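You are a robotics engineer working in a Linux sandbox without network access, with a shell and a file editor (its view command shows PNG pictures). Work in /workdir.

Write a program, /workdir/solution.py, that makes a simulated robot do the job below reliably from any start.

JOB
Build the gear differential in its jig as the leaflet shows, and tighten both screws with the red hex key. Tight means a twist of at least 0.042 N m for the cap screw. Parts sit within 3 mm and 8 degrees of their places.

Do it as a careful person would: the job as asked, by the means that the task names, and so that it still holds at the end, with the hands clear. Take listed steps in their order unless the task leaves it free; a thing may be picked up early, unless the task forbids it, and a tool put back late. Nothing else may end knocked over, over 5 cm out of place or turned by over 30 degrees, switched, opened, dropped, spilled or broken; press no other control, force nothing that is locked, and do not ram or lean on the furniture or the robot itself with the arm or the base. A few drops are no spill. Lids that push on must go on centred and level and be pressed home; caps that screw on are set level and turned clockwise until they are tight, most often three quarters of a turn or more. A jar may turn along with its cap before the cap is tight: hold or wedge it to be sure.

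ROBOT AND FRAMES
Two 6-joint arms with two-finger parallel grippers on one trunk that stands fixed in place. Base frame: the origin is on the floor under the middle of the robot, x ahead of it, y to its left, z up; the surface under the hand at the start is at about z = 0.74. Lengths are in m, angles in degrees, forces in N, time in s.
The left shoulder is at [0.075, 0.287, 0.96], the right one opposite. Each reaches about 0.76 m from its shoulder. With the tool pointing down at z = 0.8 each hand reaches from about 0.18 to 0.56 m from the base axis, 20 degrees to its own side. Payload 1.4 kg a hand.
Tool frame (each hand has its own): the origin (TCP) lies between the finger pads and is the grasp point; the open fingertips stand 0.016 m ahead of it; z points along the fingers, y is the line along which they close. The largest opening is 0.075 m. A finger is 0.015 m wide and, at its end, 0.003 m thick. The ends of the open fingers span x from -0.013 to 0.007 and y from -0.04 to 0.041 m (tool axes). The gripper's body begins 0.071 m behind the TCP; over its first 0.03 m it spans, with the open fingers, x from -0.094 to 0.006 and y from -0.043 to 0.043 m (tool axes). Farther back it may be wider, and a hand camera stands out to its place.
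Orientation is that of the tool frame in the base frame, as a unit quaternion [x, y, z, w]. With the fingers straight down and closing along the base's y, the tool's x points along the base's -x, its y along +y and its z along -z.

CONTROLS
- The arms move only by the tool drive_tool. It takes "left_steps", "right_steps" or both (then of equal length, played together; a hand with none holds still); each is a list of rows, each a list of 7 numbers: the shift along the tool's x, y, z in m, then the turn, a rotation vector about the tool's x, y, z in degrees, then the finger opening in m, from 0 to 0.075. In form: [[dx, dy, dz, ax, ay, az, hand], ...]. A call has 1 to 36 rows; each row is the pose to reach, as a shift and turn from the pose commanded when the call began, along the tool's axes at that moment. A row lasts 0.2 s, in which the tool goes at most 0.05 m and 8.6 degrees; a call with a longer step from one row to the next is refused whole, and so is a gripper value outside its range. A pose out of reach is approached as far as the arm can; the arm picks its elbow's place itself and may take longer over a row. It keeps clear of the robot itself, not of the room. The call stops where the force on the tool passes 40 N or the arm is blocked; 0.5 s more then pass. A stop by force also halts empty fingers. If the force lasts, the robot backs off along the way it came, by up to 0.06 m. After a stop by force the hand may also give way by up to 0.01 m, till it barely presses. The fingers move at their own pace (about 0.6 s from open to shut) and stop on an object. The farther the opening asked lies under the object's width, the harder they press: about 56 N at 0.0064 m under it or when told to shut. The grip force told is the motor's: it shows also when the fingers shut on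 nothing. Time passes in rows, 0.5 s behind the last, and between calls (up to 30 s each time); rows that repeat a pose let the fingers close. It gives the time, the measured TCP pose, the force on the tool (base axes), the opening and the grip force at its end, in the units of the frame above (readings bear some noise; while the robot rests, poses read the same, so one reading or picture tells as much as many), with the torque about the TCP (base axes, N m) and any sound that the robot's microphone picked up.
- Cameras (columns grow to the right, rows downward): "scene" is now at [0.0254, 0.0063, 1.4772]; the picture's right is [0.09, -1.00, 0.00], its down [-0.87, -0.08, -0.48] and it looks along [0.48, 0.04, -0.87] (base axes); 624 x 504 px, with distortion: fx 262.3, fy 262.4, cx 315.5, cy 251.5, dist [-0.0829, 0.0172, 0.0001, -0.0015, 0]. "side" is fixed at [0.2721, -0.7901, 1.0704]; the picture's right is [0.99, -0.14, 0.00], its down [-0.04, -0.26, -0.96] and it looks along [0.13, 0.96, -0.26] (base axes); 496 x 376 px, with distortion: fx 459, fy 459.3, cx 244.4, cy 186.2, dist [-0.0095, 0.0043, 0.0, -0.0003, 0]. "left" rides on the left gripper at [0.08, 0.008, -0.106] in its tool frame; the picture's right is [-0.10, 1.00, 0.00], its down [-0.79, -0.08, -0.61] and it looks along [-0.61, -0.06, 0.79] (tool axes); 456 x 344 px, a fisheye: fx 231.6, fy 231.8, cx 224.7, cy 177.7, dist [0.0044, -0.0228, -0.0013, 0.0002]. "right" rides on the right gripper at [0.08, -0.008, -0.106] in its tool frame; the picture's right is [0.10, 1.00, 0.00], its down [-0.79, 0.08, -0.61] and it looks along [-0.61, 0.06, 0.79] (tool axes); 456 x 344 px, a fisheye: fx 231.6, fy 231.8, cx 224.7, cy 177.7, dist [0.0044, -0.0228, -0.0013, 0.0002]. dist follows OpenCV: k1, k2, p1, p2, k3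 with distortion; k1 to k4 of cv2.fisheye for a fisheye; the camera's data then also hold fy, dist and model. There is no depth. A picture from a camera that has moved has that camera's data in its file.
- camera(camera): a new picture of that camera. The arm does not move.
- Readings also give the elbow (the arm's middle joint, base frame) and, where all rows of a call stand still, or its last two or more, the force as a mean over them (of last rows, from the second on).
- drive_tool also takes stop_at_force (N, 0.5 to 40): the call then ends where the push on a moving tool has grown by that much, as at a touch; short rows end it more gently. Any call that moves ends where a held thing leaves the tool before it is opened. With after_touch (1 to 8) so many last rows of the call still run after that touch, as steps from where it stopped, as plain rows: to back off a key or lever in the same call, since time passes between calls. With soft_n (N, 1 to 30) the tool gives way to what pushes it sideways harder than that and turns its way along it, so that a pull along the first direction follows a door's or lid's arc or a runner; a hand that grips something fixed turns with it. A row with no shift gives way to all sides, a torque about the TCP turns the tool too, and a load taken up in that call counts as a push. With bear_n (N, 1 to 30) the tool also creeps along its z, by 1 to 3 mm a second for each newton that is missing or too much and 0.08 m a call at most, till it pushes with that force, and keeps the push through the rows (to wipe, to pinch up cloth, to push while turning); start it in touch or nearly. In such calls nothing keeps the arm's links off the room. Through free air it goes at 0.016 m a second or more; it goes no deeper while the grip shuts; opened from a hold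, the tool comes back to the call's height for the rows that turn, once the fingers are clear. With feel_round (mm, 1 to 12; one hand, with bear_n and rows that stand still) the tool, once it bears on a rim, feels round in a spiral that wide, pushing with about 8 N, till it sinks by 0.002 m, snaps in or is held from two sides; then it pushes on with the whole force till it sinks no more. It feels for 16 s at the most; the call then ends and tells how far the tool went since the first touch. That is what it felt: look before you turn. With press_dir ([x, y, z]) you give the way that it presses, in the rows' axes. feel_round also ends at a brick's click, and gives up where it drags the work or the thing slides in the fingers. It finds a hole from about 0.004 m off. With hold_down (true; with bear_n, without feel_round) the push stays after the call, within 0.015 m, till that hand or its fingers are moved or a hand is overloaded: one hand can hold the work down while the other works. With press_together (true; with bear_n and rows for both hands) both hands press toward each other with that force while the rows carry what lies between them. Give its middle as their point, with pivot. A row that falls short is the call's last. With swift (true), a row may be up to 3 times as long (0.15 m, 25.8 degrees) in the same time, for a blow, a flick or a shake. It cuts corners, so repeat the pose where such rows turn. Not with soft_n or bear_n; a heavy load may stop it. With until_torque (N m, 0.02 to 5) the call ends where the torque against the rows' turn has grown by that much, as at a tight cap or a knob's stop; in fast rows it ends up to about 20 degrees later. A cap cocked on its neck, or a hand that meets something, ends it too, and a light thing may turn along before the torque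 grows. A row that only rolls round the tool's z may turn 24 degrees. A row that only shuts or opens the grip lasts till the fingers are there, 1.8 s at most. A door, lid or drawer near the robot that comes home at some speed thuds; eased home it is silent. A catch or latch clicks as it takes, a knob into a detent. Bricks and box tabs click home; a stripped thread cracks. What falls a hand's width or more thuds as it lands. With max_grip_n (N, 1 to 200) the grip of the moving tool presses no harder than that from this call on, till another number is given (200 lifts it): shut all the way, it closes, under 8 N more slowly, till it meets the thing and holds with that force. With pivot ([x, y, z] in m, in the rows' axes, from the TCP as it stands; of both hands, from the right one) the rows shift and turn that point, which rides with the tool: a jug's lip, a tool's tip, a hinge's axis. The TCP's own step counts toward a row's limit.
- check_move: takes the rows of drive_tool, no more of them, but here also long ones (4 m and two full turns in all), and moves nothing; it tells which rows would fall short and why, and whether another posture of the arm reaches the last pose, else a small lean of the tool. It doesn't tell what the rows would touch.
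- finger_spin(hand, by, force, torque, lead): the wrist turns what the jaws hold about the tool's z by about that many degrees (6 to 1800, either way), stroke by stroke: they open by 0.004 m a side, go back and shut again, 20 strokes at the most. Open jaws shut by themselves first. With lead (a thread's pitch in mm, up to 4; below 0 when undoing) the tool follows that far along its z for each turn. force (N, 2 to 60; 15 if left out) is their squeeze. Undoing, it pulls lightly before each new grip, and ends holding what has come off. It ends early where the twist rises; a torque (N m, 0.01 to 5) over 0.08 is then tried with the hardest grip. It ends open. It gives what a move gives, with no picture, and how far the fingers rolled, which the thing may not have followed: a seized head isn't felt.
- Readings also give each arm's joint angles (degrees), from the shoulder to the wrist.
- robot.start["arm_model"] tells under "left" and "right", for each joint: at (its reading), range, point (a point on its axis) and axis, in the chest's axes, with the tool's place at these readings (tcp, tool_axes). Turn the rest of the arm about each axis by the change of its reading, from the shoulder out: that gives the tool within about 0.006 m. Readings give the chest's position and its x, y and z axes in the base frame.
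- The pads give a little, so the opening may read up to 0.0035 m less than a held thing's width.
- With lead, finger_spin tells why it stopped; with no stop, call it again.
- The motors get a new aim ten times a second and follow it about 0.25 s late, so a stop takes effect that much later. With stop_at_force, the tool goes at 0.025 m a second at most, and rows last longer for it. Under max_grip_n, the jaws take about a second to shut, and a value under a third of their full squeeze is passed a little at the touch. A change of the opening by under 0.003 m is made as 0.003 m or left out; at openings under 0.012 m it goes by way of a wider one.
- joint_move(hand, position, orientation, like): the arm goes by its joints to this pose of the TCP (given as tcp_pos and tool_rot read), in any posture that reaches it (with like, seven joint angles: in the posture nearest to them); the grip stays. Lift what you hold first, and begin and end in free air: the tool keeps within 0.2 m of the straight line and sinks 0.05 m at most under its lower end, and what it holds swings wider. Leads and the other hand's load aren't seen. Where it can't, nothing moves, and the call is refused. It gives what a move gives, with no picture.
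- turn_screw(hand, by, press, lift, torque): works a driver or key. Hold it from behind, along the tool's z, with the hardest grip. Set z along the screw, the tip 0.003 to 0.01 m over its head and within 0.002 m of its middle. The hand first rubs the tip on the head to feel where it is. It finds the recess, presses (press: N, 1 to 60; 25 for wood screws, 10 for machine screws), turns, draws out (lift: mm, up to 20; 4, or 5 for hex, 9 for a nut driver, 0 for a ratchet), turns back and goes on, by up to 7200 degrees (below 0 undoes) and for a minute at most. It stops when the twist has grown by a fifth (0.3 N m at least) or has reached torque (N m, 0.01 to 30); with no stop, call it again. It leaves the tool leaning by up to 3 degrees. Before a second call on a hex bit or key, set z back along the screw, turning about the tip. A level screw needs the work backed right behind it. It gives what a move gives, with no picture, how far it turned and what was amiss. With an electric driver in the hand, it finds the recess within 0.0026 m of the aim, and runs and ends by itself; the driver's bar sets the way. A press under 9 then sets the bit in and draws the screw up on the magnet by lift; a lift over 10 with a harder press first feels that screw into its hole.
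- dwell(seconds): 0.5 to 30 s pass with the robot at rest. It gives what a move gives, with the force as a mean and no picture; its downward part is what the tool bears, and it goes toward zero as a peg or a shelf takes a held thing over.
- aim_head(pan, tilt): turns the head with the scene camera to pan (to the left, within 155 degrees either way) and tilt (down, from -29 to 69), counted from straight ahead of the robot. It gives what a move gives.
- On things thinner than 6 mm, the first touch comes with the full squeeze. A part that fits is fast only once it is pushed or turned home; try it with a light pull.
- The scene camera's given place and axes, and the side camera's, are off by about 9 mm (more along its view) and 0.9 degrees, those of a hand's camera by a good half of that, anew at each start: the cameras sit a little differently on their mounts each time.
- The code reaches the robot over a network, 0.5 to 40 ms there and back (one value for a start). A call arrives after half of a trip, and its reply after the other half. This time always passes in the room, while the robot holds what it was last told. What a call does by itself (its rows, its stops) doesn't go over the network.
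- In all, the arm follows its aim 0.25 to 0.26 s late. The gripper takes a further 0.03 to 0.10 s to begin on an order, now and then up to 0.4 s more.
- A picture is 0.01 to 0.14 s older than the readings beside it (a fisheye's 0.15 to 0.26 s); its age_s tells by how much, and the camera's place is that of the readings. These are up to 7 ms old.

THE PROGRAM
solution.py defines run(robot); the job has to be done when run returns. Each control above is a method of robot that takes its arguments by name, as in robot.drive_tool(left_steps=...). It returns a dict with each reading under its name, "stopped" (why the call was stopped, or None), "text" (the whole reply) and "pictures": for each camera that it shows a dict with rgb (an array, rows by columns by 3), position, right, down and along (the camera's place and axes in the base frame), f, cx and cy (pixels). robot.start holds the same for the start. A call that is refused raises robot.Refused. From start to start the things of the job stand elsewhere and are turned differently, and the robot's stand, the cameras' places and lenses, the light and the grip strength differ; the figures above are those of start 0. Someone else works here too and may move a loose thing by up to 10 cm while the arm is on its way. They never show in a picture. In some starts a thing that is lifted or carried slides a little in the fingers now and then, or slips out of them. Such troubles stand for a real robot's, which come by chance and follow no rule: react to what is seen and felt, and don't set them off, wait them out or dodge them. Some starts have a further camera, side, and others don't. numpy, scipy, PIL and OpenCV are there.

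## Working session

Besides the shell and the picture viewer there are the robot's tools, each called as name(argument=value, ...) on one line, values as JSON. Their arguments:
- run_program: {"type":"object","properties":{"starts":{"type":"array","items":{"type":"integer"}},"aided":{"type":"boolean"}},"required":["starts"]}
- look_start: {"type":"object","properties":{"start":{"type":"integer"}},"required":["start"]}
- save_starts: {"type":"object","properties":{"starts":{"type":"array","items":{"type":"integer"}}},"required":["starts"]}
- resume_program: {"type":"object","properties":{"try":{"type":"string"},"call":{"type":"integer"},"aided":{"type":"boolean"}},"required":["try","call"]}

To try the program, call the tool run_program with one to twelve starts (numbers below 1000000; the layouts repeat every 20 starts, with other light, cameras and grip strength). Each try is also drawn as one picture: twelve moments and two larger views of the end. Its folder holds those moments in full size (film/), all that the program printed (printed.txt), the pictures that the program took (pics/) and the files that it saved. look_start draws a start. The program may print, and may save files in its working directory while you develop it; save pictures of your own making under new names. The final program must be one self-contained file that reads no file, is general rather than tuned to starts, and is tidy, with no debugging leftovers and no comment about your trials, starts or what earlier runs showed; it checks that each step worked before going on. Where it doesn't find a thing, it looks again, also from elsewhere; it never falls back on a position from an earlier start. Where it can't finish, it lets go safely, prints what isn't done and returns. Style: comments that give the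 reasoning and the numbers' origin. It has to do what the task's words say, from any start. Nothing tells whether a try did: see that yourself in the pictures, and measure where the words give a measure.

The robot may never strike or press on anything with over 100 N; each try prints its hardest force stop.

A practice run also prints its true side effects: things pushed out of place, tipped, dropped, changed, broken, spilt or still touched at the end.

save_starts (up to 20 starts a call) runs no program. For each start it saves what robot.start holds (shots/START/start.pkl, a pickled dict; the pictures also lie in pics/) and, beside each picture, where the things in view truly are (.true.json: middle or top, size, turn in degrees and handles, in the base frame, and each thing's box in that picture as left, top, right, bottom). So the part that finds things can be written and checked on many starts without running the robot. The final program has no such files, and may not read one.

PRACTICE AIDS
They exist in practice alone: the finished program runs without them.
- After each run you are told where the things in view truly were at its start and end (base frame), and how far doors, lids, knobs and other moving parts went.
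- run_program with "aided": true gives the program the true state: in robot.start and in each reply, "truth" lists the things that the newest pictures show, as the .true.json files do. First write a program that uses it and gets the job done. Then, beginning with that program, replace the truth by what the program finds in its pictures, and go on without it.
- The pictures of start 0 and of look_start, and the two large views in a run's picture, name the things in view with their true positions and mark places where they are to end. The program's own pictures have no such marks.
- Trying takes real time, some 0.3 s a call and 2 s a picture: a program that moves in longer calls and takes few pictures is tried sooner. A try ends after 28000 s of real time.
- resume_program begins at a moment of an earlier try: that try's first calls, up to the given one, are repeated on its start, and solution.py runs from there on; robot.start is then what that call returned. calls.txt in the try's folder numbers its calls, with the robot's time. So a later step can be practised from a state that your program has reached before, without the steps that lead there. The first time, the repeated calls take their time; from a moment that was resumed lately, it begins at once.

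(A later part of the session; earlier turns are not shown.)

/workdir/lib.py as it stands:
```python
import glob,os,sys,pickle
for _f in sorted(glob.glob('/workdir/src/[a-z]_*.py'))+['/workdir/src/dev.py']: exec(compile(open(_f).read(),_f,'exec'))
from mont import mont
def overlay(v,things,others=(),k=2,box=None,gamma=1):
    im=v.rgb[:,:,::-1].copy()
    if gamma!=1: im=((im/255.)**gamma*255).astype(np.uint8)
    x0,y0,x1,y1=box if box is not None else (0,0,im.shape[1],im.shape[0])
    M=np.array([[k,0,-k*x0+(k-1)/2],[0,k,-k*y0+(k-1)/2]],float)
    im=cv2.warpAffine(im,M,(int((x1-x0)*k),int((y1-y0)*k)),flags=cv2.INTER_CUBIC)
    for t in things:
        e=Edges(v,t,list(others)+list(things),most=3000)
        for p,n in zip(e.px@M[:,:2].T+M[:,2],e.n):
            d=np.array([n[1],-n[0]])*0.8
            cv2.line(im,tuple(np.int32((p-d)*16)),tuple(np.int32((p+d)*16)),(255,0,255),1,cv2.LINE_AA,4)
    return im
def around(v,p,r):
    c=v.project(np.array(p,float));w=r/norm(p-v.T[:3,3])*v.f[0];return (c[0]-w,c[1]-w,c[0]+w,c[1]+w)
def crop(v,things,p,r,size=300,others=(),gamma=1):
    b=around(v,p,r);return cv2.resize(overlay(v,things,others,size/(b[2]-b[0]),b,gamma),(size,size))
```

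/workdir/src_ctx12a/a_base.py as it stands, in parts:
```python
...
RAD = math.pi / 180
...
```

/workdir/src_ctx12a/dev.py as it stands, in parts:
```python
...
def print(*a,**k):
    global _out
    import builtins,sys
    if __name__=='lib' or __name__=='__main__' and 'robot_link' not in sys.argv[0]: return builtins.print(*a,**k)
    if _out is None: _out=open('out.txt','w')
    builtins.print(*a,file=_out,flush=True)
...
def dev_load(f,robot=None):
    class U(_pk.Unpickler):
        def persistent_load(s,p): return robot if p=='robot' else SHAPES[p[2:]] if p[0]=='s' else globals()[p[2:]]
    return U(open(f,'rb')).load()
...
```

```bash
cd /workdir && for s in 216 217; do awk '/^plan key/{on=1} on' runs/041_start$s/out.txt | grep -E "settle|^ feel" | cut -c1-120 | sed -n 4,24p; done; python3 - <<'EOF'
import sys
sys.argv=['x']
from lib import *
for s in (216,217,211,202,206):
    c=dev_load('runs/041_start%d/cp_second_screw.pkl'%s)
    for h in c.hands[1:] if s!=206 else c.hands[:1]: print(s,h.name,'band',(h.band/RAD).round(2).tolist(),'\n   stic',(h.stiction/RAD).round(2).tolist())
EOF
```

```text
  settle 7 [ 3.17  3.15  4.4  -0.82  0.7  -1.34]
 feel  504  503 top -1.2 shift [-0.  -1.6  0. ] hover [-1.3 -0.8  0.5] read [-1.4 -2.9 -1.2] off [-0.3 -3.7  0.3] drift 
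  settle 7 [ 2.31  1.9   2.38 -0.85  0.92  0.11]
 feel  504  505 top -0.9 shift [0. 0. 0.] hover [-1.8 -1.1  1. ] read [-3.2 -2.5 -2. ] off [-2.8 -2.8 -0.1] drift [0. 0.
  settle 7 [ 1.08  1.07  2.68 -0.99  1.37 -1.87]
 feel  504  506 top -0.9 shift [-0.2 -0.5  0. ] hover [-0.8 -0.6  1.6] read [-2.4 -2.9 -1.8] off [-1.6 -2.8  0.1] drift 
  settle 7 [ 0.33  0.57  1.89 -1.27  0.95  0.4 ]
 feel  504  504 top -0.9 shift [-0.5 -0.5  0. ] hover [-0.5 -0.5 -0.4] read [-1.2 -0.4 -3.2] off [-0.3 -0.4 -1.3] drift 
  settle 7 [ 1.95  2.04  2.19 -1.02  0.47  0.43]
 feel  478  479 top -1.2 shift [-0.5 -0.5  0. ] hover [-0.8 -0.2 -1.7] read [-1.4 -0.6 -4. ] off [-0.6 -0.5 -2.2] drift 
  settle 7 [ 1.89  1.2   3.85 -0.75  0.9   1.16]
 feel  502  501 top -1.3 shift [-0.5 -0.5  0. ] hover [-1.1 -0.2 -0.6] read [-2.  -0.9 -3.9] off [-0.5 -0.6 -2.3] drift 
  settle 7 [ 2.4   1.71  1.89 -1.35  1.55 -1.57]
 feel  502  501 top -1.9 shift [-0.5 -2.1  0. ] hover [ 0.4 -0.   1.9] read [-0.4 -2.8 -1.4] off [ 1.  -2.9  0.4] drift 
  settle 7 [ 0.9   1.47  0.49 -0.92  0.83 -1.08]
 feel  502  504 top -1.5 shift [-0.5 -0.5  0. ] hover [-1.5 -1.8  0. ] read [-1.7 -1.9 -1.4] off [-1.  -1.9  0.1] drift 
  settle 7 [ 2.7   3.03  1.92 -1.25  1.08 -2.29]
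 feel  502  501 top -1.4 shift [-0.5 -0.5  0. ] hover [0.3 0.  0. ] read [ 0.8 -0.  -1.7] off [ 1.3  0.6 -0. ] drift [-0
  settle 7 [ 1.41  1.77  2.81 -1.19  0.83 -0.9 ]
 feel  502  504 top -1.4 shift [-0.5 -0.5  0. ] hover [-1.5 -1.6  0.7] read [-2.8 -2.6 -1.9] off [-2.  -1.7  0.1] drift 
  settle 7 [ 1.71  0.91  3.64 -1.6   1.27 -1.42]
  settle 7 [-0.43 -0.13  1.6  -1.33  1.17  0.15]
 feel  500  499 top -1.2 shift [-0.  -1.6  0. ] hover [-0.1  0.1  2.8] read [-2.2 -4.  -0.8] off [-2.1 -3.7  0.5] drift 
  settle 7 [ 2.3   1.43  2.54 -0.21  0.17 -0.48]
 feel  500  502 top -0.7 shift [0. 0. 0.] hover [-0.2 -1.6  1.6] read [-1.3 -3.6 -1.3] off [-0.8 -3.5  0.1] drift [0. 0.
  settle 7 [ 0.74  1.03  1.35 -0.59  0.96 -0.65]
 feel  500  502 top -0.6 shift [ 0.  -0.5  0. ] hover [ 0.2 -0.5  0.6] read [-1.2 -0.5 -3.5] off [-0.6 -0.1 -2.3] drift 
  settle 7 [ 2.34  1.16  2.89 -0.96  0.73 -1.51]
 feel  496  499 top -0.8 shift [-0.2 -0.2  0. ] hover [-1.8 -1.7  2.4] read [-6.9 -7.8 -9.3] off [-6.6 -7.6 -8.1] drift 
  settle 7 [ 1.06  0.29  2.38 -0.79  0.84  1.03]
 feel  496  495 top -0.8 shift [-0.2 -0.2  0. ] hover [0.3 0.1 1.7] read [-0.8 -0.2 -3.6] off [-0.6 -0.2 -2.4] drift [-0
  settle 7 [ 0.38  1.45  1.22 -0.63  0.67 -3.73]
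 feel  498  499 top -1.1 shift [-0.5 -0.2  0. ] hover [1.  1.7 1.5] read [-1.   1.7 -1.3] off [ 0.1  1.2 -0.1] drift [-0
  settle 7 [ 1.23  0.1   1.44 -0.77  0.98 -0.29]
 feel  498  499 top -1.1 shift [-0.5 -0.2  0. ] hover [1.1 0.8 1.3] read [ 0.3 -1.1 -1.5] off [ 0.9 -0.7 -0.1] drift [-0
  settle 3 [ 0.07  0.21  0.66  0.09  0.14 -0.24]
 feel  498  498 top -1.2 shift [-0.5 -0.2  0. ] hover [0.6 0.5 2.1] read [-1.9 -0.1 -3.6] off [-0.7 -0.6 -2.5] drift [ 0
  settle 7 [ 2.52  2.08  2.91 -0.15  0.59 -3.8 ]
 feel  496  496 top -1.4 shift [-0.5 -0.2  0. ] hover [0.1 0.6 0.2] read [-2.   0.3 -4.1] off [-0.7 -0.6 -2.5] drift [ 0
  settle 7 [ 0.45  0.27 -0.12 -0.66  0.63 -0.48]
 feel  496  497 top -1.7 shift [-0.8 -0.5  0. ] hover [-1.2 -1.1  0.5] read [-3.1 -2.2 -1.5] off [-1.6 -2.3  0. ] drift 
  settle 7 [ 2.86  2.85  2.95 -0.55  0.67 -0.93]
216 right band [[0.47, 1.2, 1.53, 0.43, 1.12, 0.89], [0.47, 1.33, 0.42, 0.8, 0.58, 0.79]] 
   stic [[[0.4, 2.63, 1.15, 0.55, 1.36, 0.99], [0.4, 2.36, 1.15, 1.29, 1.24, 0.99]], [[0.63, 1.79, 1.05, 0.55, 0.95, 0.87], [0.62, 1.82, 0.85, 1.3, 0.9, 0.77]]]
217 right band [[0.36, 0.95, 1.53, 0.58, 1.08, 0.8], [0.54, 1.72, 0.36, 0.9, 0.72, 1.16]] 
   stic [[[0.4, 1.35, 1.15, 1.63, 1.27, 0.35], [0.4, 2.49, 1.15, 1.41, 1.17, 1.68]], [[0.28, 1.25, 0.85, 0.55, 1.08, 0.66], [0.72, 1.86, 0.85, 2.44, 1.13, 1.04]]]
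211 right band [[0.54, 1.37, 1.13, 0.75, 0.94, 0.97], [0.3, 1.38, 0.66, 0.73, 0.8, 0.74]] 
   stic [[[0.4, 2.61, 1.15, 1.44, 1.13, 0.77], [0.4, 1.96, 1.15, 1.19, 1.03, 0.93]], [[0.5, 1.3, 0.85, 1.1, 0.9, 0.61], [0.4, 1.71, 0.85, 1.1, 0.9, 0.77]]]
202 right band [[0.54, 1.08, 1.08, 0.48, 0.79, 0.93], [0.48, 1.25, 0.81, 0.6, 0.52, 0.95]] 
   stic [[[0.4, 2.42, 1.15, 0.96, 1.14, 1.17], [0.4, 1.73, 1.15, 1.01, 0.89, 1.3]], [[0.62, 1.25, 0.85, 1.1, 0.9, 0.81], [0.41, 1.71, 0.85, 1.1, 0.79, 0.84]]]
206 left band [[0.36, 1.44, 1.18, 1.37, 0.66, 0.81], [0.49, 1.29, 1.23, 0.93, 0.99, 0.77]] 
   stic [[[0.4, 2.77, 1.15, 1.06, 0.92, 0.81], [0.4, 2.2, 1.15, 1.25, 1.41, 0.82]], [[0.52, 1.71, 0.85, 1.23, 0.9, 0.59], [0.67, 1.63, 0.85, 1.09, 0.9, 0.77]]]
```

```bash
cd /workdir && cat build.sh && wc -l src/*.py && cat src/f_motion.py
```

```text
#!/bin/bash
# build.sh exp.py : dev build ; build.sh : final build
cd /workdir
if [ -n "$1" ]; then cat src/[a-z]_*.py src/dev.py "$@" > solution.py
else cat src/[a-z]_*.py | grep -v '#dev' > solution.py; fi
python3 -m py_compile solution.py
   143 src/a_base.py
   208 src/b_shape.py
    72 src/c_models.py
   222 src/d_view.py
   100 src/dev.py
   221 src/e_world.py
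   231 src/f_motion.py
   238 src/g_cell.py
   410 src/h_find.py
   148 src/i_stock.py
   447 src/j_handle.py
   273 src/k_fit.py
   380 src/l_key.py
    78 src/m_job.py
  3171 total


# ---------------------------------------------------------------------------- moving

class Trouble(Exception):
    """A step did not work out."""


class TooNear(Trouble):
    """The robot would not go that near its own body."""


class Spoilt(Trouble):
    """Trying the step again is of no use."""


def between(A, B, f):
    return nudge(A, gap(B, A) * f)


def lifted(T, by):
    """T moved by a vector, or straight up by a number."""
    return frame(T[:3, 3] + (by * Z if np.isscalar(by) else by), T[:3, :3])


def turned(T, point, angle):
    """T turned about the vertical through a point."""
    return frame(point, rz(angle)) @ frame(-point) @ T


def heading(T):
    return math.atan2(T[1, 0], T[0, 0])


class Hand(Arm):
    """Drives one arm against its friction.

    A joint stays put until its command is about BAND ahead, then follows that far behind. So the command leads
    each joint by its band while it is to move, and returns to the joint afterwards.
    """

    BAND = np.array([0.3, 1.9, 0.85, 1.1, 0.9, 0.7]) * RAD
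    STIFFNESS = np.array([80, 80, 80, 10, 10, 10])  # N m per radian, from pressing on the table
    SCATTER = np.array([0.06, 0.25, 0.4, 0.15, 0.1, 0.1]) * RAD  # of a small step, as the joint breaks free

    def __init__(self, robot, name):
        super().__init__(robot.start, name)
        self.robot, self.world = robot, None
        # How it holds a part, whether that needs a second look, its last picture of that part, and by how many
        # pixels the next one may differ from that.
        self.hold, self.unsure, self.seen, self.alarm = None, False, None, 0
        self.aim, self.exact, self.jaws = self.chain.fk(self.q), False, min(self.opening, 0.075)
        # Friction differs from arm to arm, so these are learnt as it moves, for either way round: the lead
        # while gliding, and the lead that breaks a joint free in a short or a long kick.
        self.band = np.array([self.BAND * 0.85] * 2)
        self.stiction = np.array([[self.BAND * 1.35] * 2, [self.BAND * [1.5, 0.9, 1, 1, 1, 1]] * 2])

    def call(self, control, **arguments):
        try:
            reply = getattr(self.robot, control)(**arguments)
        except self.robot.Refused as refusal:
            raise Trouble(str(refusal))
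        self.world.read(reply)
        return reply

    def resync(self):
        """Makes the commanded pose known again, after a stop or a control that chose its own way. Free air only."""
        for rise in (0, 0.004, 0.01):
            T = lifted(self.chain.fk(self.q), rise)
            try:
                self.call("joint_move", hand=self.name, position=T[:3, 3].tolist(), like=self.chain.reading(self.q),
                          orientation=Rotation.from_matrix(T[:3, :3]).as_quat().tolist())
                self.aim, self.exact = T, True
                return
            except Trouble:
                continue

    def play(self, commands):
        """Runs rows through these commanded joints. Returns the last reply."""
        poses = [self.aim]
        for q in commands:
            T, last = self.chain.fk(np.clip(q, self.chain.lo + 0.003, self.chain.hi - 0.003)), poses[-1]
            step = gap(T, last)
            n = math.ceil(max(norm(step[:3]) / 0.048, norm(step[3:]) / (8.3 * RAD), 1e-9))
            poses += [between(last, T, (i + 1) / n) for i in range(n)]
        for first in range(0, len(poses) - 1, 36):
            part = [inv(poses[first]) @ T for T in poses[first + 1:first + 37]]
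            rows = [[*D[:3, 3], *(rotvec(D) / RAD), self.jaws] for D in part]
            reply = self.call("drive_tool", **{self.name + "_steps": np.array(rows).tolist()})
            if reply["stopped"] or "out of reach" in reply["text"]:
                self.aim, self.exact = self.chain.fk(self.q), False
                kind = TooNear if "robot's body" in reply["text"] else Trouble
                raise kind(reply["stopped"] or f"the {self.name} arm fell short")
        self.aim = poses[-1]
        return reply

    def lead(self, q, force, tip):
        """How far the command must lie beyond the joints q to exert `force` at the point `tip` of the tool."""
        T, pts, axes = self.chain.links(q)
        return np.cross(axes, apply(T, tip) - pts) @ force / self.STIFFNESS

    def follow(self, poses):
        """The joints for a row of true poses."""
        path = [self.joints_for(T, 1.5 * RAD) for T in poses]
        if any(q is None for q in path):
            raise Trouble(f"the {self.name} arm can't reach there")

    def line(self, goal):
        """True poses along the straight line from here to `goal`."""
        start = self.tool()
        step = gap(goal, start)
        n = math.ceil(max(norm(step[:3]) / 0.008, norm(step[3:]) / (4 * RAD), 1e-9))
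        return [between(start, goal, (i + 1) / n) for i in range(n)]

    def paced(self, path, pace):
        """The joint path from the present pose, cut into rows of `pace` metres that start and end gently."""
        path = np.array([self.q] + list(path))
        poses = [self.chain.fk(q) for q in path]
        steps = np.array([gap(b, a) for a, b in zip(poses, poses[1:])])
        # A nearly stretched arm begins to swing if its elbow is hurried, so the elbow's way counts for more there.
        elbow = 0.2 * np.abs(np.diff(path[:, 2])) / np.sin((path[1:, 2] - self.chain.crank).clip(0.1, math.pi / 2))
        length = np.max([norm(steps[:, :3], axis=1), 0.3 * norm(steps[:, 3:], axis=1), elbow], 0)
        length = np.r_[0, np.cumsum(length + 1e-9)]
        n = math.ceil(length[-1] / pace)
        speed = np.minimum(1, np.minimum(np.arange(1, n + 3), np.arange(n + 2, 0, -1)) / 2.5) if n > 1 else np.ones(1)
        marks = np.r_[0, np.cumsum(speed)] / speed.sum() * length[-1]
        return np.array([np.interp(marks, length, column) for column in path.T]).T

    def led(self, path):
        """The commands that take the joints along a path (after its first point) in spite of their friction."""
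        way = np.clip(np.diff(path, axis=0) / (0.04 * RAD), -1, 1)
        return path[1:] + way * np.where(way > 0, self.band[1], self.band[0])

    def glide(self, path, pace=0.03, free=True):
        """Follows a joint path and comes to rest, so that a picture taken next is a still one."""
        path = self.paced(path, pace)
        commands = list(self.led(path))
        reply = self.play(commands + commands[-1:] * 2 + [path[-1]])
        if self.exact and free:
            last = path[-1] - path[max(0, len(path) - 5)]
            which = (last > 0).astype(int), range(6)
            clear = (np.abs(last) > 0.5 * RAD) & (last * (path[-1] - path[-2]) > 0.03 * RAD * np.abs(last))
            self.band[which] += 0.5 * np.clip((path[-1] - self.q) * np.sign(last), -0.8 * RAD, 0.8 * RAD) * clear
            self.band = np.clip(self.band, 0.3 * self.BAND, 1.8 * self.BAND)
        if (np.abs(self.q - path[-1]) > self.BAND + 1.2 * RAD).any():
            print("glide off", self.name, (self.q - path[-1]) / RAD, reply["stopped"], reply["text"][:200].split("left_tcp")[0])  #dev
        return reply

    def slide(self, goal, pace=0.02, free=True):
        return self.glide(self.follow(self.line(goal)), pace, free)

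    def withdraw(self, goal):
        """Slides toward `goal` as far as the arm can."""
        poses = list(itertools.takewhile(lambda T: self.joints_for(T, 1.5 * RAD) is not None, self.line(goal)))
        if poses:
            self.glide(self.follow(poses), 0.01, False)

    def inch(self, step):
        """Turns joints by small amounts, each with a short kick that barely breaks it free."""
        before, long = self.q, (np.abs(step) > 0.7 * RAD) | (np.arange(6) == 0)
        which, gain = (long.astype(int), (step > 0).astype(int), range(6)), np.where(long, 1.0, 0.5)
        kick, rows = np.sign(step) * self.stiction[which] + step / gain, np.where(long, 3, 1)
        self.play([before + np.where(rows > i, kick, step) for i in range(rows[step != 0].max() + 2)])
        short = np.abs(step) - np.sign(step) * (self.q - before)
        self.stiction[which] += 0.5 * np.clip(short / gain, -0.4 * RAD, 0.4 * RAD)
        self.stiction = np.clip(self.stiction, 0.5 * self.BAND, 2.4 * self.BAND)

    def settle(self, goal, point, allow, tries=8):
        """Brings the tool to the true pose `goal` within `allow` (shift at `point`, turn; base axes).

        Each round uses only the joints whose gain outweighs their scatter. Returns whether it got there.
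        """
        for _ in range(tries):
            T = self.tool()
            tip = apply(inv(goal), point)
            error = np.r_[point - apply(T, tip), gap(goal, T)[3:]] / allow
            if np.abs(error).max() < 1 or _ == tries - 1: print("  settle", _, (error * allow * SC).round(2))  #dev
            if np.abs(error).max() < 1:
                return True
            J = self.chain.jacobian(self.q)
            J[:3] += np.cross(J[3:].T, apply(T, tip) - T[:3, 3]).T
            J, best = J / allow[:, None], (3 * norm(error) ** 2, None)
            for choice in range(1, 64):
                used = np.array([choice >> j & 1 for j in range(6)], bool)
                step = np.zeros(6)
                step[used] = np.linalg.solve(J[:, used].T @ J[:, used] + np.eye(used.sum()) * (0.2 / RAD) ** 2, J[:, used].T @ error)
                cost = 3 * norm(error - J @ step) ** 2 + ((J * self.SCATTER)[:, used] ** 2).sum()
                if cost < best[0]:
                    best = cost, step
            if best[0] > 2.7 * norm(error) ** 2:
                print("  settle gives up", _, (error * allow * SC).round(2))  #dev
                break
            self.inch(best[1])
        return False

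    def downward(self, point):
        """How a point that rides on the tool moves as the shoulder joint alone turns by a radian."""
        _, pts, axes = self.chain.links(self.q)
        return np.cross(axes[1], point - pts[1])

    def touch_down(self, point, depth, force, wait=0):
        """Lowers a point on the tool by `depth` and bears on with `force`, for `wait` more rows.

        Joints that start together break free at different moments, which sends the tool a millimetre astray.
        The shoulder alone keeps to its arc.
        """
        q, tip = self.q, apply(inv(self.tool()), point)
        step = np.eye(6)[1] * (self.band[1, 1] - depth / self.downward(point)[2])
        self.play([q + step + self.lead(q, -push * Z, tip) for push in [force / 3] + [force] * (1 + wait)])

    def stir(self, point, push, force):
        """Bears down on a point of the tool with `force`, while a sideways `push` goes round and round it."""
        q, tip = self.q, apply(inv(self.tool()), point)
        pushes = [push * rz(a * RAD) @ X for a in range(0, 541, 45)] + [0, 0]
        self.play([q + self.lead(q, side - force * Z, tip) for side in pushes])

    def press_round(self, T, point, start, end, force):
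        """Turns the tool round the vertical through a point on it, bearing down there.

        The angles count from the pose T. Whatever the tool is now off that way is made up for as it goes.
        """
        share = np.linspace(0, 1, 2 + int(abs(end - start) / (6.7 * RAD)))
        path, tip = self.follow(turned(T, point, start + (end - start) * f) for f in share), apply(inv(T), point)
        path += np.outer(1 - share, self.q - path[0])
        commands = [command + self.lead(q, -force * Z, tip) for q, command in zip(path[1:], self.led(path))]
        self.play(commands + commands[-1:])

    def grip(self, opening, force=200, wait=5):
        self.jaws = opening
        return self.call("drive_tool", **{self.name + "_steps": [[0, 0, 0, 0, 0, 0, opening]] * wait}, max_grip_n=force)
```

```bash
cd /workdir && cat src/k_fit.py
```

```text
# ---------------------------------------------------------------------------- putting parts in

class Fit:
    """How a part sits on its base and gets there, in mm.

    `at` is its frame in the base's, `folds` the number of turns about its axis that are as good. It begins to
    engage at each of the `heights` over its seat, and is let go at `drop`, where the fingers would meet the case.
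    `twist` (degrees) is how far it is wiggled if it does not go in, `push` (N) how hard it is pressed home.
    """

    def __init__(self, base, at, folds, heights, drop=0, twist=0, push=0):
        self.base, self.at, self.folds, self.twist, self.push = base, at, folds, twist * RAD, push
        self.heights, self.drop = np.array(heights) * MM, drop * MM


ROUND = 24  # folds that stand for any turn
FITS = {"case": Fit("jig", spot(0, 0, 28.5, 90), 2, [14.3], twist=5),
        "lower sun": Fit("case", spot(0, 0, -10.3), ROUND, [29.8], 25.3),
        "cross": Fit("case", spot(0, 0, 31.5, 45), 4, [8.8], 5.8, 5),
        "upper sun": Fit("case", spot(0, 0, 73.3) @ frame(R=rx(math.pi)), ROUND, [3], 1.5),
        "gasket": Fit("case", spot(0, 0, 38.3), 4, [5.7], 3),
        "ring": Fit("case", spot(0, 0, 39.8), 4, [33.5, 4.2], twist=4),
        "first screw": Fit("ring", spot(PITCH / MM, 0, -2.3), ROUND, [9.5]),
        "second screw": Fit("ring", spot(PITCH / MM, 0, -2.3, 180), ROUND, [9.5]),
        "bearing": Fit("ring", spot(0, 0, 9.9), ROUND, [11.1], push=20),
        "cup": Fit("ring", spot(0, 0, 21.2), ROUND, [12.3], twist=35, push=15)}
GAP = 2.5 * MM  # a part is lined up this far over where it engages; heights are known to about a millimetre
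# Where a part is offered while it does not go in, against the aim: across the closing line, where its place in the
# fingers is least sure, and along it. Holes take it from about 0.5 mm off.
OFFERS = MM * np.array([(0, 0), (0, 0), (-0.8, 0), (0.8, 0), (0, 0.7), (0, -0.7), (-1.6, 0), (1.6, 0), (0, 0),
                        (-0.9, 0.9), (0.9, -0.9), (-0.9, -0.9), (0.9, 0.9), (0, 1.5), (0, -1.5)])


class Fitter(Handler):
    """Puts the parts in, and checks each."""

    def __init__(self, robot):
        super().__init__(robot)
        self.fits, self.done, self.laid = copy.deepcopy(FITS), [], []

    def seat(self, name, fold=0):
        """A part's place on its base as that is known now. The base stands level."""
        fit, base = self.fits[name], self.things[self.fits[name].base]
        T = frame(base.centre(), rz(heading(base.T))) @ frame(-base.shape.mid)
        return T @ fit.at @ frame(R=rz(2 * math.pi * fold / fit.folds))

    def headroom(self, name):
        """The height over its seat at which a part passes 15 mm over all that is built there."""
        seat = self.seat(name)
        top = max([TABLE] + [apply(t.T, t.shape.skin)[:, 2].max() for t in self.things.values()
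                             if t.name in self.done and norm((t.centre() - seat[:3, 3])[:2]) < 0.06])
        return 0.015 + max(self.fits[name].heights[0] + GAP, top - lowest(self.things[name].at(seat)))

    def unsettle(self, turn=0.8):
        """Allows for the case's play in the jig, a millimetre and two or three degrees, after it was touched."""
        for name in self.firm[len(MARKS):]:
            self.world.loosen(self.things[name], spread([0.5, 0.5, 0.05], [0.05, 0.05, turn]))

    def hover(self, hand, goal, foot, allow, height):
        """Brings the tool to `height` over the pose `goal`, on the arc along which touch_down will take it there.

        `foot` is the point of the held thing that has to be exact.
        """
        point = apply(goal @ self.load(hand)[1], foot)
        way = hand.downward(point)
        hand.settle(lifted(goal, way * height / way[2]), point + way * height / way[2], allow)

    def enter(self, hand, name, fold, height, floor):
        """Gets the held part started where it engages, at `height` over its seat, and takes it down to `floor`."""
        thing, fit = self.things[name], self.fits[name]
        foot = Z * (thing.shape.lo if thing.T[2, 2] > 0 else thing.shape.hi)
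        allow = np.r_[0.3 * MM, 0.3 * MM, MM, RAD, RAD, (0.7 if 1 < fit.folds < ROUND else 3) * RAD]

        def goal(up):
            T = self.seat(name, fold) @ inv(self.load(hand)[1])
            along = unit(T[:3, 1] * [1, 1, 0])
            return lifted(T, offer[0] * np.cross(Z, along) + offer[1] * along + up * Z)

        def over():
            return thing.T[2, 3] - self.seat(name)[2, 3]

        for count, offer in enumerate(OFFERS):
            hand.slide(goal(height + GAP + 0.002), 0.008, count == 0)
            hand.unsure |= count in (1, 8)
            for _ in range(2):
                self.watch(hand)
                if hand.unsure:
                    self.show(hand, apply(thing.T, foot))
                    if name != "key" and hand.follow([goal(height + GAP)])[0, 2] - hand.chain.crank < SHAKY - 2 * RAD:
                        raise Trouble(f"the {name} sits askew in the fingers, and the arm would have to stretch too far")
                self.hover(hand, goal(height), foot, allow, GAP)
            print("   hover", count, (gap(thing.T, self.seat(name, fold)) * SC).round(1), end="")  #dev
            hand.touch_down(apply(thing.T, foot), over() - height + 0.0015, 1.5)
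            print(" touch", (gap(thing.T, self.seat(name, fold)) * SC).round(1), end="")  #dev
            hand.slide(goal(floor - 0.001), 0.003, False)
            print(" down", (gap(thing.T, self.seat(name, fold)) * SC).round(1), hand.force)  #dev
            for start, end in ((0, 1), (1, 0), (0, -1), (-1, 0)) if fit.twist else ():
                if over() > floor + 0.0018:
                    hand.press_round(goal(floor), apply(thing.T, foot), start * fit.twist, end * fit.twist, 3)
                    print("   twist", (gap(thing.T, self.seat(name, fold)) * SC).round(1), hand.force)  #dev
            self.unsettle()
            # A part that has slid down beside its place is as low as one that went in.
            if over() < floor + 0.0018 and norm((thing.T - self.seat(name))[:2, 3]) < 0.007:
                return
        hand.withdraw(lifted(hand.tool(), 0.01))
        raise Trouble(f"the {name} does not go in")

    def insert(self, hand, name, fold):
        thing, fit = self.things[name], self.fits[name]
        self.travel(hand, lifted(self.seat(name, fold) @ inv(self.load(hand)[1]), self.headroom(name)))
        self.watch(hand, True)
        hand.unsure |= hand.hold is FALLEN_KEY
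        for height in fit.heights:
            self.enter(hand, name, fold, height, max(fit.drop, height - 0.006))
        # Folds are alike, so the part's axes are now counted like its base's; a round part keeps its own.
        seat = self.seat(name)
        seat = turned(seat, seat[:3, 3], (heading(thing.T) - heading(seat)) * (fit.folds in (1, ROUND)))
        for slack in (0, 0.003) if fit.heights[-1] - 0.006 > fit.drop else ():
            if thing.T[2, 3] > seat[2, 3] + fit.drop + slack:
                hand.slide(lifted(hand.tool(), (seat - thing.T)[:3, 3] + (fit.drop - 0.001) * Z), 0.004, False)
        print("   home", (gap(thing.T, seat) * SC).round(1), hand.force)  #dev
        if name == "key" and thing.T[2, 3] > seat[2, 3] + fit.drop + 0.008:
            raise Trouble("the key sticks high in its holder")
        if name in SCREWS:
            # A screw's tip tends to stay on the edge of the gasket's hole, 2.3 mm short of the thread.
            hand.stir(thing.T[:3, 3], 3, 3)
            print("   stirred", (gap(thing.T, seat) * SC).round(1), hand.force)  #dev
            hand.touch_down(thing.centre(), 0, 0)
        if fit.push:
            hand.touch_down(thing.centre(), 0, fit.push)
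            print("   pushed", (gap(thing.T, seat) * SC).round(1), hand.force)  #dev
            hand.touch_down(thing.centre(), 0, 0)
        self.unsettle()
        self.let_go(hand, seat, spread([0.6, 0.6, 0.3], [0.3, 0.3, 1.5]), max(0.03, self.headroom(name) - fit.drop))

    def appraise(self, thing, views, doubt=1):
        """Fits a part that has been put in, at its seat and above. Returns the score, the part as fitted and its covariance."""
        # Only a screw's head shows, which tells nothing of its tilt; but a screw that leans has its head off.
        loose = spread(1.5, 0.01) if thing.name in SCREWS else spread([1.5, 1.5, 2], [5, 5, 3])
        scene, best = [t for t in self.things.values() if t is not thing], None
        for up in np.r_[0, 0.004:self.fits[thing.name].heights[0] + GAP:0.005]:
            trial = thing.at(lifted(thing.T, up))
            score, cov = fit_thing(trial, views, scene, loose * doubt ** 2)
            print("   inspect %.0f: %.2f" % (up * 1e3, score), (gap(trial.T, thing.T) * SC).round(1), "off", ((trial.centre() - apply(self.seat(thing.name), thing.shape.mid)) * 1e3).round(1))  #dev
            # The fingers felt it go home, so another place has to fit clearly better.
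            if not best or score > best[0] + 0.12:
                best = score, trial, cov
            if best[0] > 0.5:
                break
        return best

    def sits(self, thing):
        """Whether a part is at its seat, as far as the pictures can tell; one that rests on a dowel leans 6 degrees."""
        off = thing.centre() - apply(self.seat(thing.name), thing.shape.mid)
        if thing.name == "lower sun":
            # Little of it shows, but it gets that deep only with its shaft in the bore.
            return abs(off[2]) < 3.5 * MM and norm(off[:2]) < 8 * MM
        return (abs(off[2]) < 2.4 * MM and norm(off[:2]) < (2.2 if thing.name in SCREWS else 3.5) * MM
                and HOLDS[thing.name].tilt(thing.T) < (4.5 if thing.name in ("gasket", "ring") else 8))

    def inspect(self, hand, name):
        """Looks at a part that has been put in, from more sides if it seems amiss. Raises Trouble if it is."""
        thing, views = self.things[name], []
        for turns in ((-40, 40), (0, 80, -80)):
            views += self.look_round(thing.centre(), turns, 20 if name == "lower sun" else 40, 0.18, thing, hand=hand)
            gone = [view.scores["case"] < 0.12 for view in views if "case" in view.scores]
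            if name not in ("case", "key") and len(gone) > 1 and all(gone):
                raise Spoilt("the case has left the jig")
            score, trial, cov = self.appraise(thing, views)
            dev_thing(self, name, "placed")  #dev
            if score > 0.3 and self.sits(trial):
                return
        if score > 0.3:
            self.world.put(trial, cov + spread(0.5, 1))
            raise Trouble(f"the {name} does not sit right")
        # It can't be made out here; unless it turns up on the table, the fingers' word has to do.
        try:
            super().hunt(name)
        except Trouble:
            self.world.put(thing, spread(0.6, 1))
        else:
            raise Trouble(f"the {name} has fallen off")

    def hunt(self, name):
        """A part that was lost over its seat is looked for there too, where the search of the table doesn't reach."""
        self.world.forget(name)
        score, fit = 0, self.fits.get(name)
        if fit and name in self.last_seen and norm((self.last_seen[name] - self.seat(name)[:3, 3])[:2]) < 0.025:
            thing = Thing(name, SHAPES[KIND[name]], self.seat(name))
            self.world.put(thing, spread(3, 6))
            views = self.look_round(thing.centre(), (-60, 0, 60), 20 if name == "lower sun" else 40, 0.18)
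            score, thing, cov = self.appraise(thing, views, 2)
        if score < 0.55:
            try:
                return super().hunt(name)
            except Trouble:
                if score < 0.33:
                    raise
        self.world.put(thing, cov + spread(0.5, 1))

    def seats(self, name):
        return [lifted(self.seat(name, fold), self.fits[name].drop) for fold in range(self.fits[name].folds)]

    def plans(self, thing):
        """The Plan for putting a part straight in, and the one for first putting it down better; either may be None.

        A part that lies awkwardly is first stood up on a free spot, unless it would hardly stay standing;
        if it can't even be stood up from where it lies, it is laid down elsewhere.
        """
        name, hold = thing.name, hold_for(thing)
        # A dowel that catches the lightly held gasket tips it, unless it lies on the closing line.
        shunned = 0.6 * (name == "gasket") * self.seat(name)[:3, 0]
        uses = self.placing(self.seats(name), self.headroom(name) - self.fits[name].drop, shunned)
        direct = None if hold is SHANK else self.plan(thing, hold, uses)
        awkward = not direct or hold.sway > 0 and hold.tilt(thing.T) > 15 and abs(direct.grip[2, 2]) < math.cos(27 * RAD)
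        detour = self.plan(thing, hold, self.resting(thing, hold)) if awkward and hold is not HOLDS["key"] else None
        return direct, None if direct and detour and hold.tilt(detour.place) > 45 else detour

    def prospect(self, thing):
        """The cost of going on from where a part lies."""
        direct, detour = self.plans(thing)
        if detour and detour.hold.tilt(detour.place) < 45:
            return detour.cost + 2
        return direct.cost if direct else 20 if detour else 30

    def put_aside(self, hand):
        """Puts the held thing on a free spot, or back where it was taken from if that is better."""
        thing, grip = self.world.held(hand), inv(self.load(hand)[1])
        fingers, home = finger_shape(hand.hold.width, hand.hold.eased), self.homes[thing.name]
        rests = [(cost + self.crowding(hand, T @ grip, fingers, thing.name), T) for cost, T in self.resting(thing, hand.hold, 27)(hand, grip)]
        best = 60, home
        for cost, T in sorted(rests + [(9, home)] * (hand.hold.tilt(home) > 55), key=lambda rest: rest[0]):
            if hand.hold.tilt(T) > 55 and cost + 3 < best[0]:
                # Laying a part as it has lain before would go round in circles.
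                again = sum(norm((T - old)[:3, 2:] * [0.05, 1]) < 0.035 for old in self.laid)
                cost += max(3, self.prospect(thing.at(T))) + 3 * again
                print("   rest", round(cost, 1), (T[:3, 3] * 1e3).round(), T[:3, 2].round(1))  #dev
            elif hand.hold.tilt(T) > 55:
                continue
            best = min(best, (cost, T), key=lambda rest: rest[0])
        self.laid.append(best[1])
        self.set_down(hand, best[1])

    def fetch(self, name):
        """Takes a part so that it can be put in. Returns the hand and the fold of the seat, or None if it is in already."""
        for rounds_left in (3, 2, 1, 0):
            thing = self.study(name)
            if self.sits(thing):
                return None
            if name in SCREWS:
                # One that was picked up lying is held from the side, where a finger would meet the ring first.
                self.fits[name].drop = 2.5 * MM * (thing.T[2, 2] < 0.7)
            direct, detour = self.plans(thing)
            if detour and rounds_left:
                self.take(thing, detour)
                self.tried.pop()
                self.put_aside(detour.hand)
            elif direct:
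                self.take(thing, direct)
                return direct.hand, np.argmin([norm(seat - direct.place) for seat in self.seats(name)])
            else:
                break
        raise Trouble(f"no grip on the {name}")

    def put_in(self, name):
        taken = self.fetch(name)
        if taken:
            self.insert(taken[0], name, taken[1])
            self.inspect(taken[0], name)
        if name in ("case", "ring"):
            self.firm.append(name)
```

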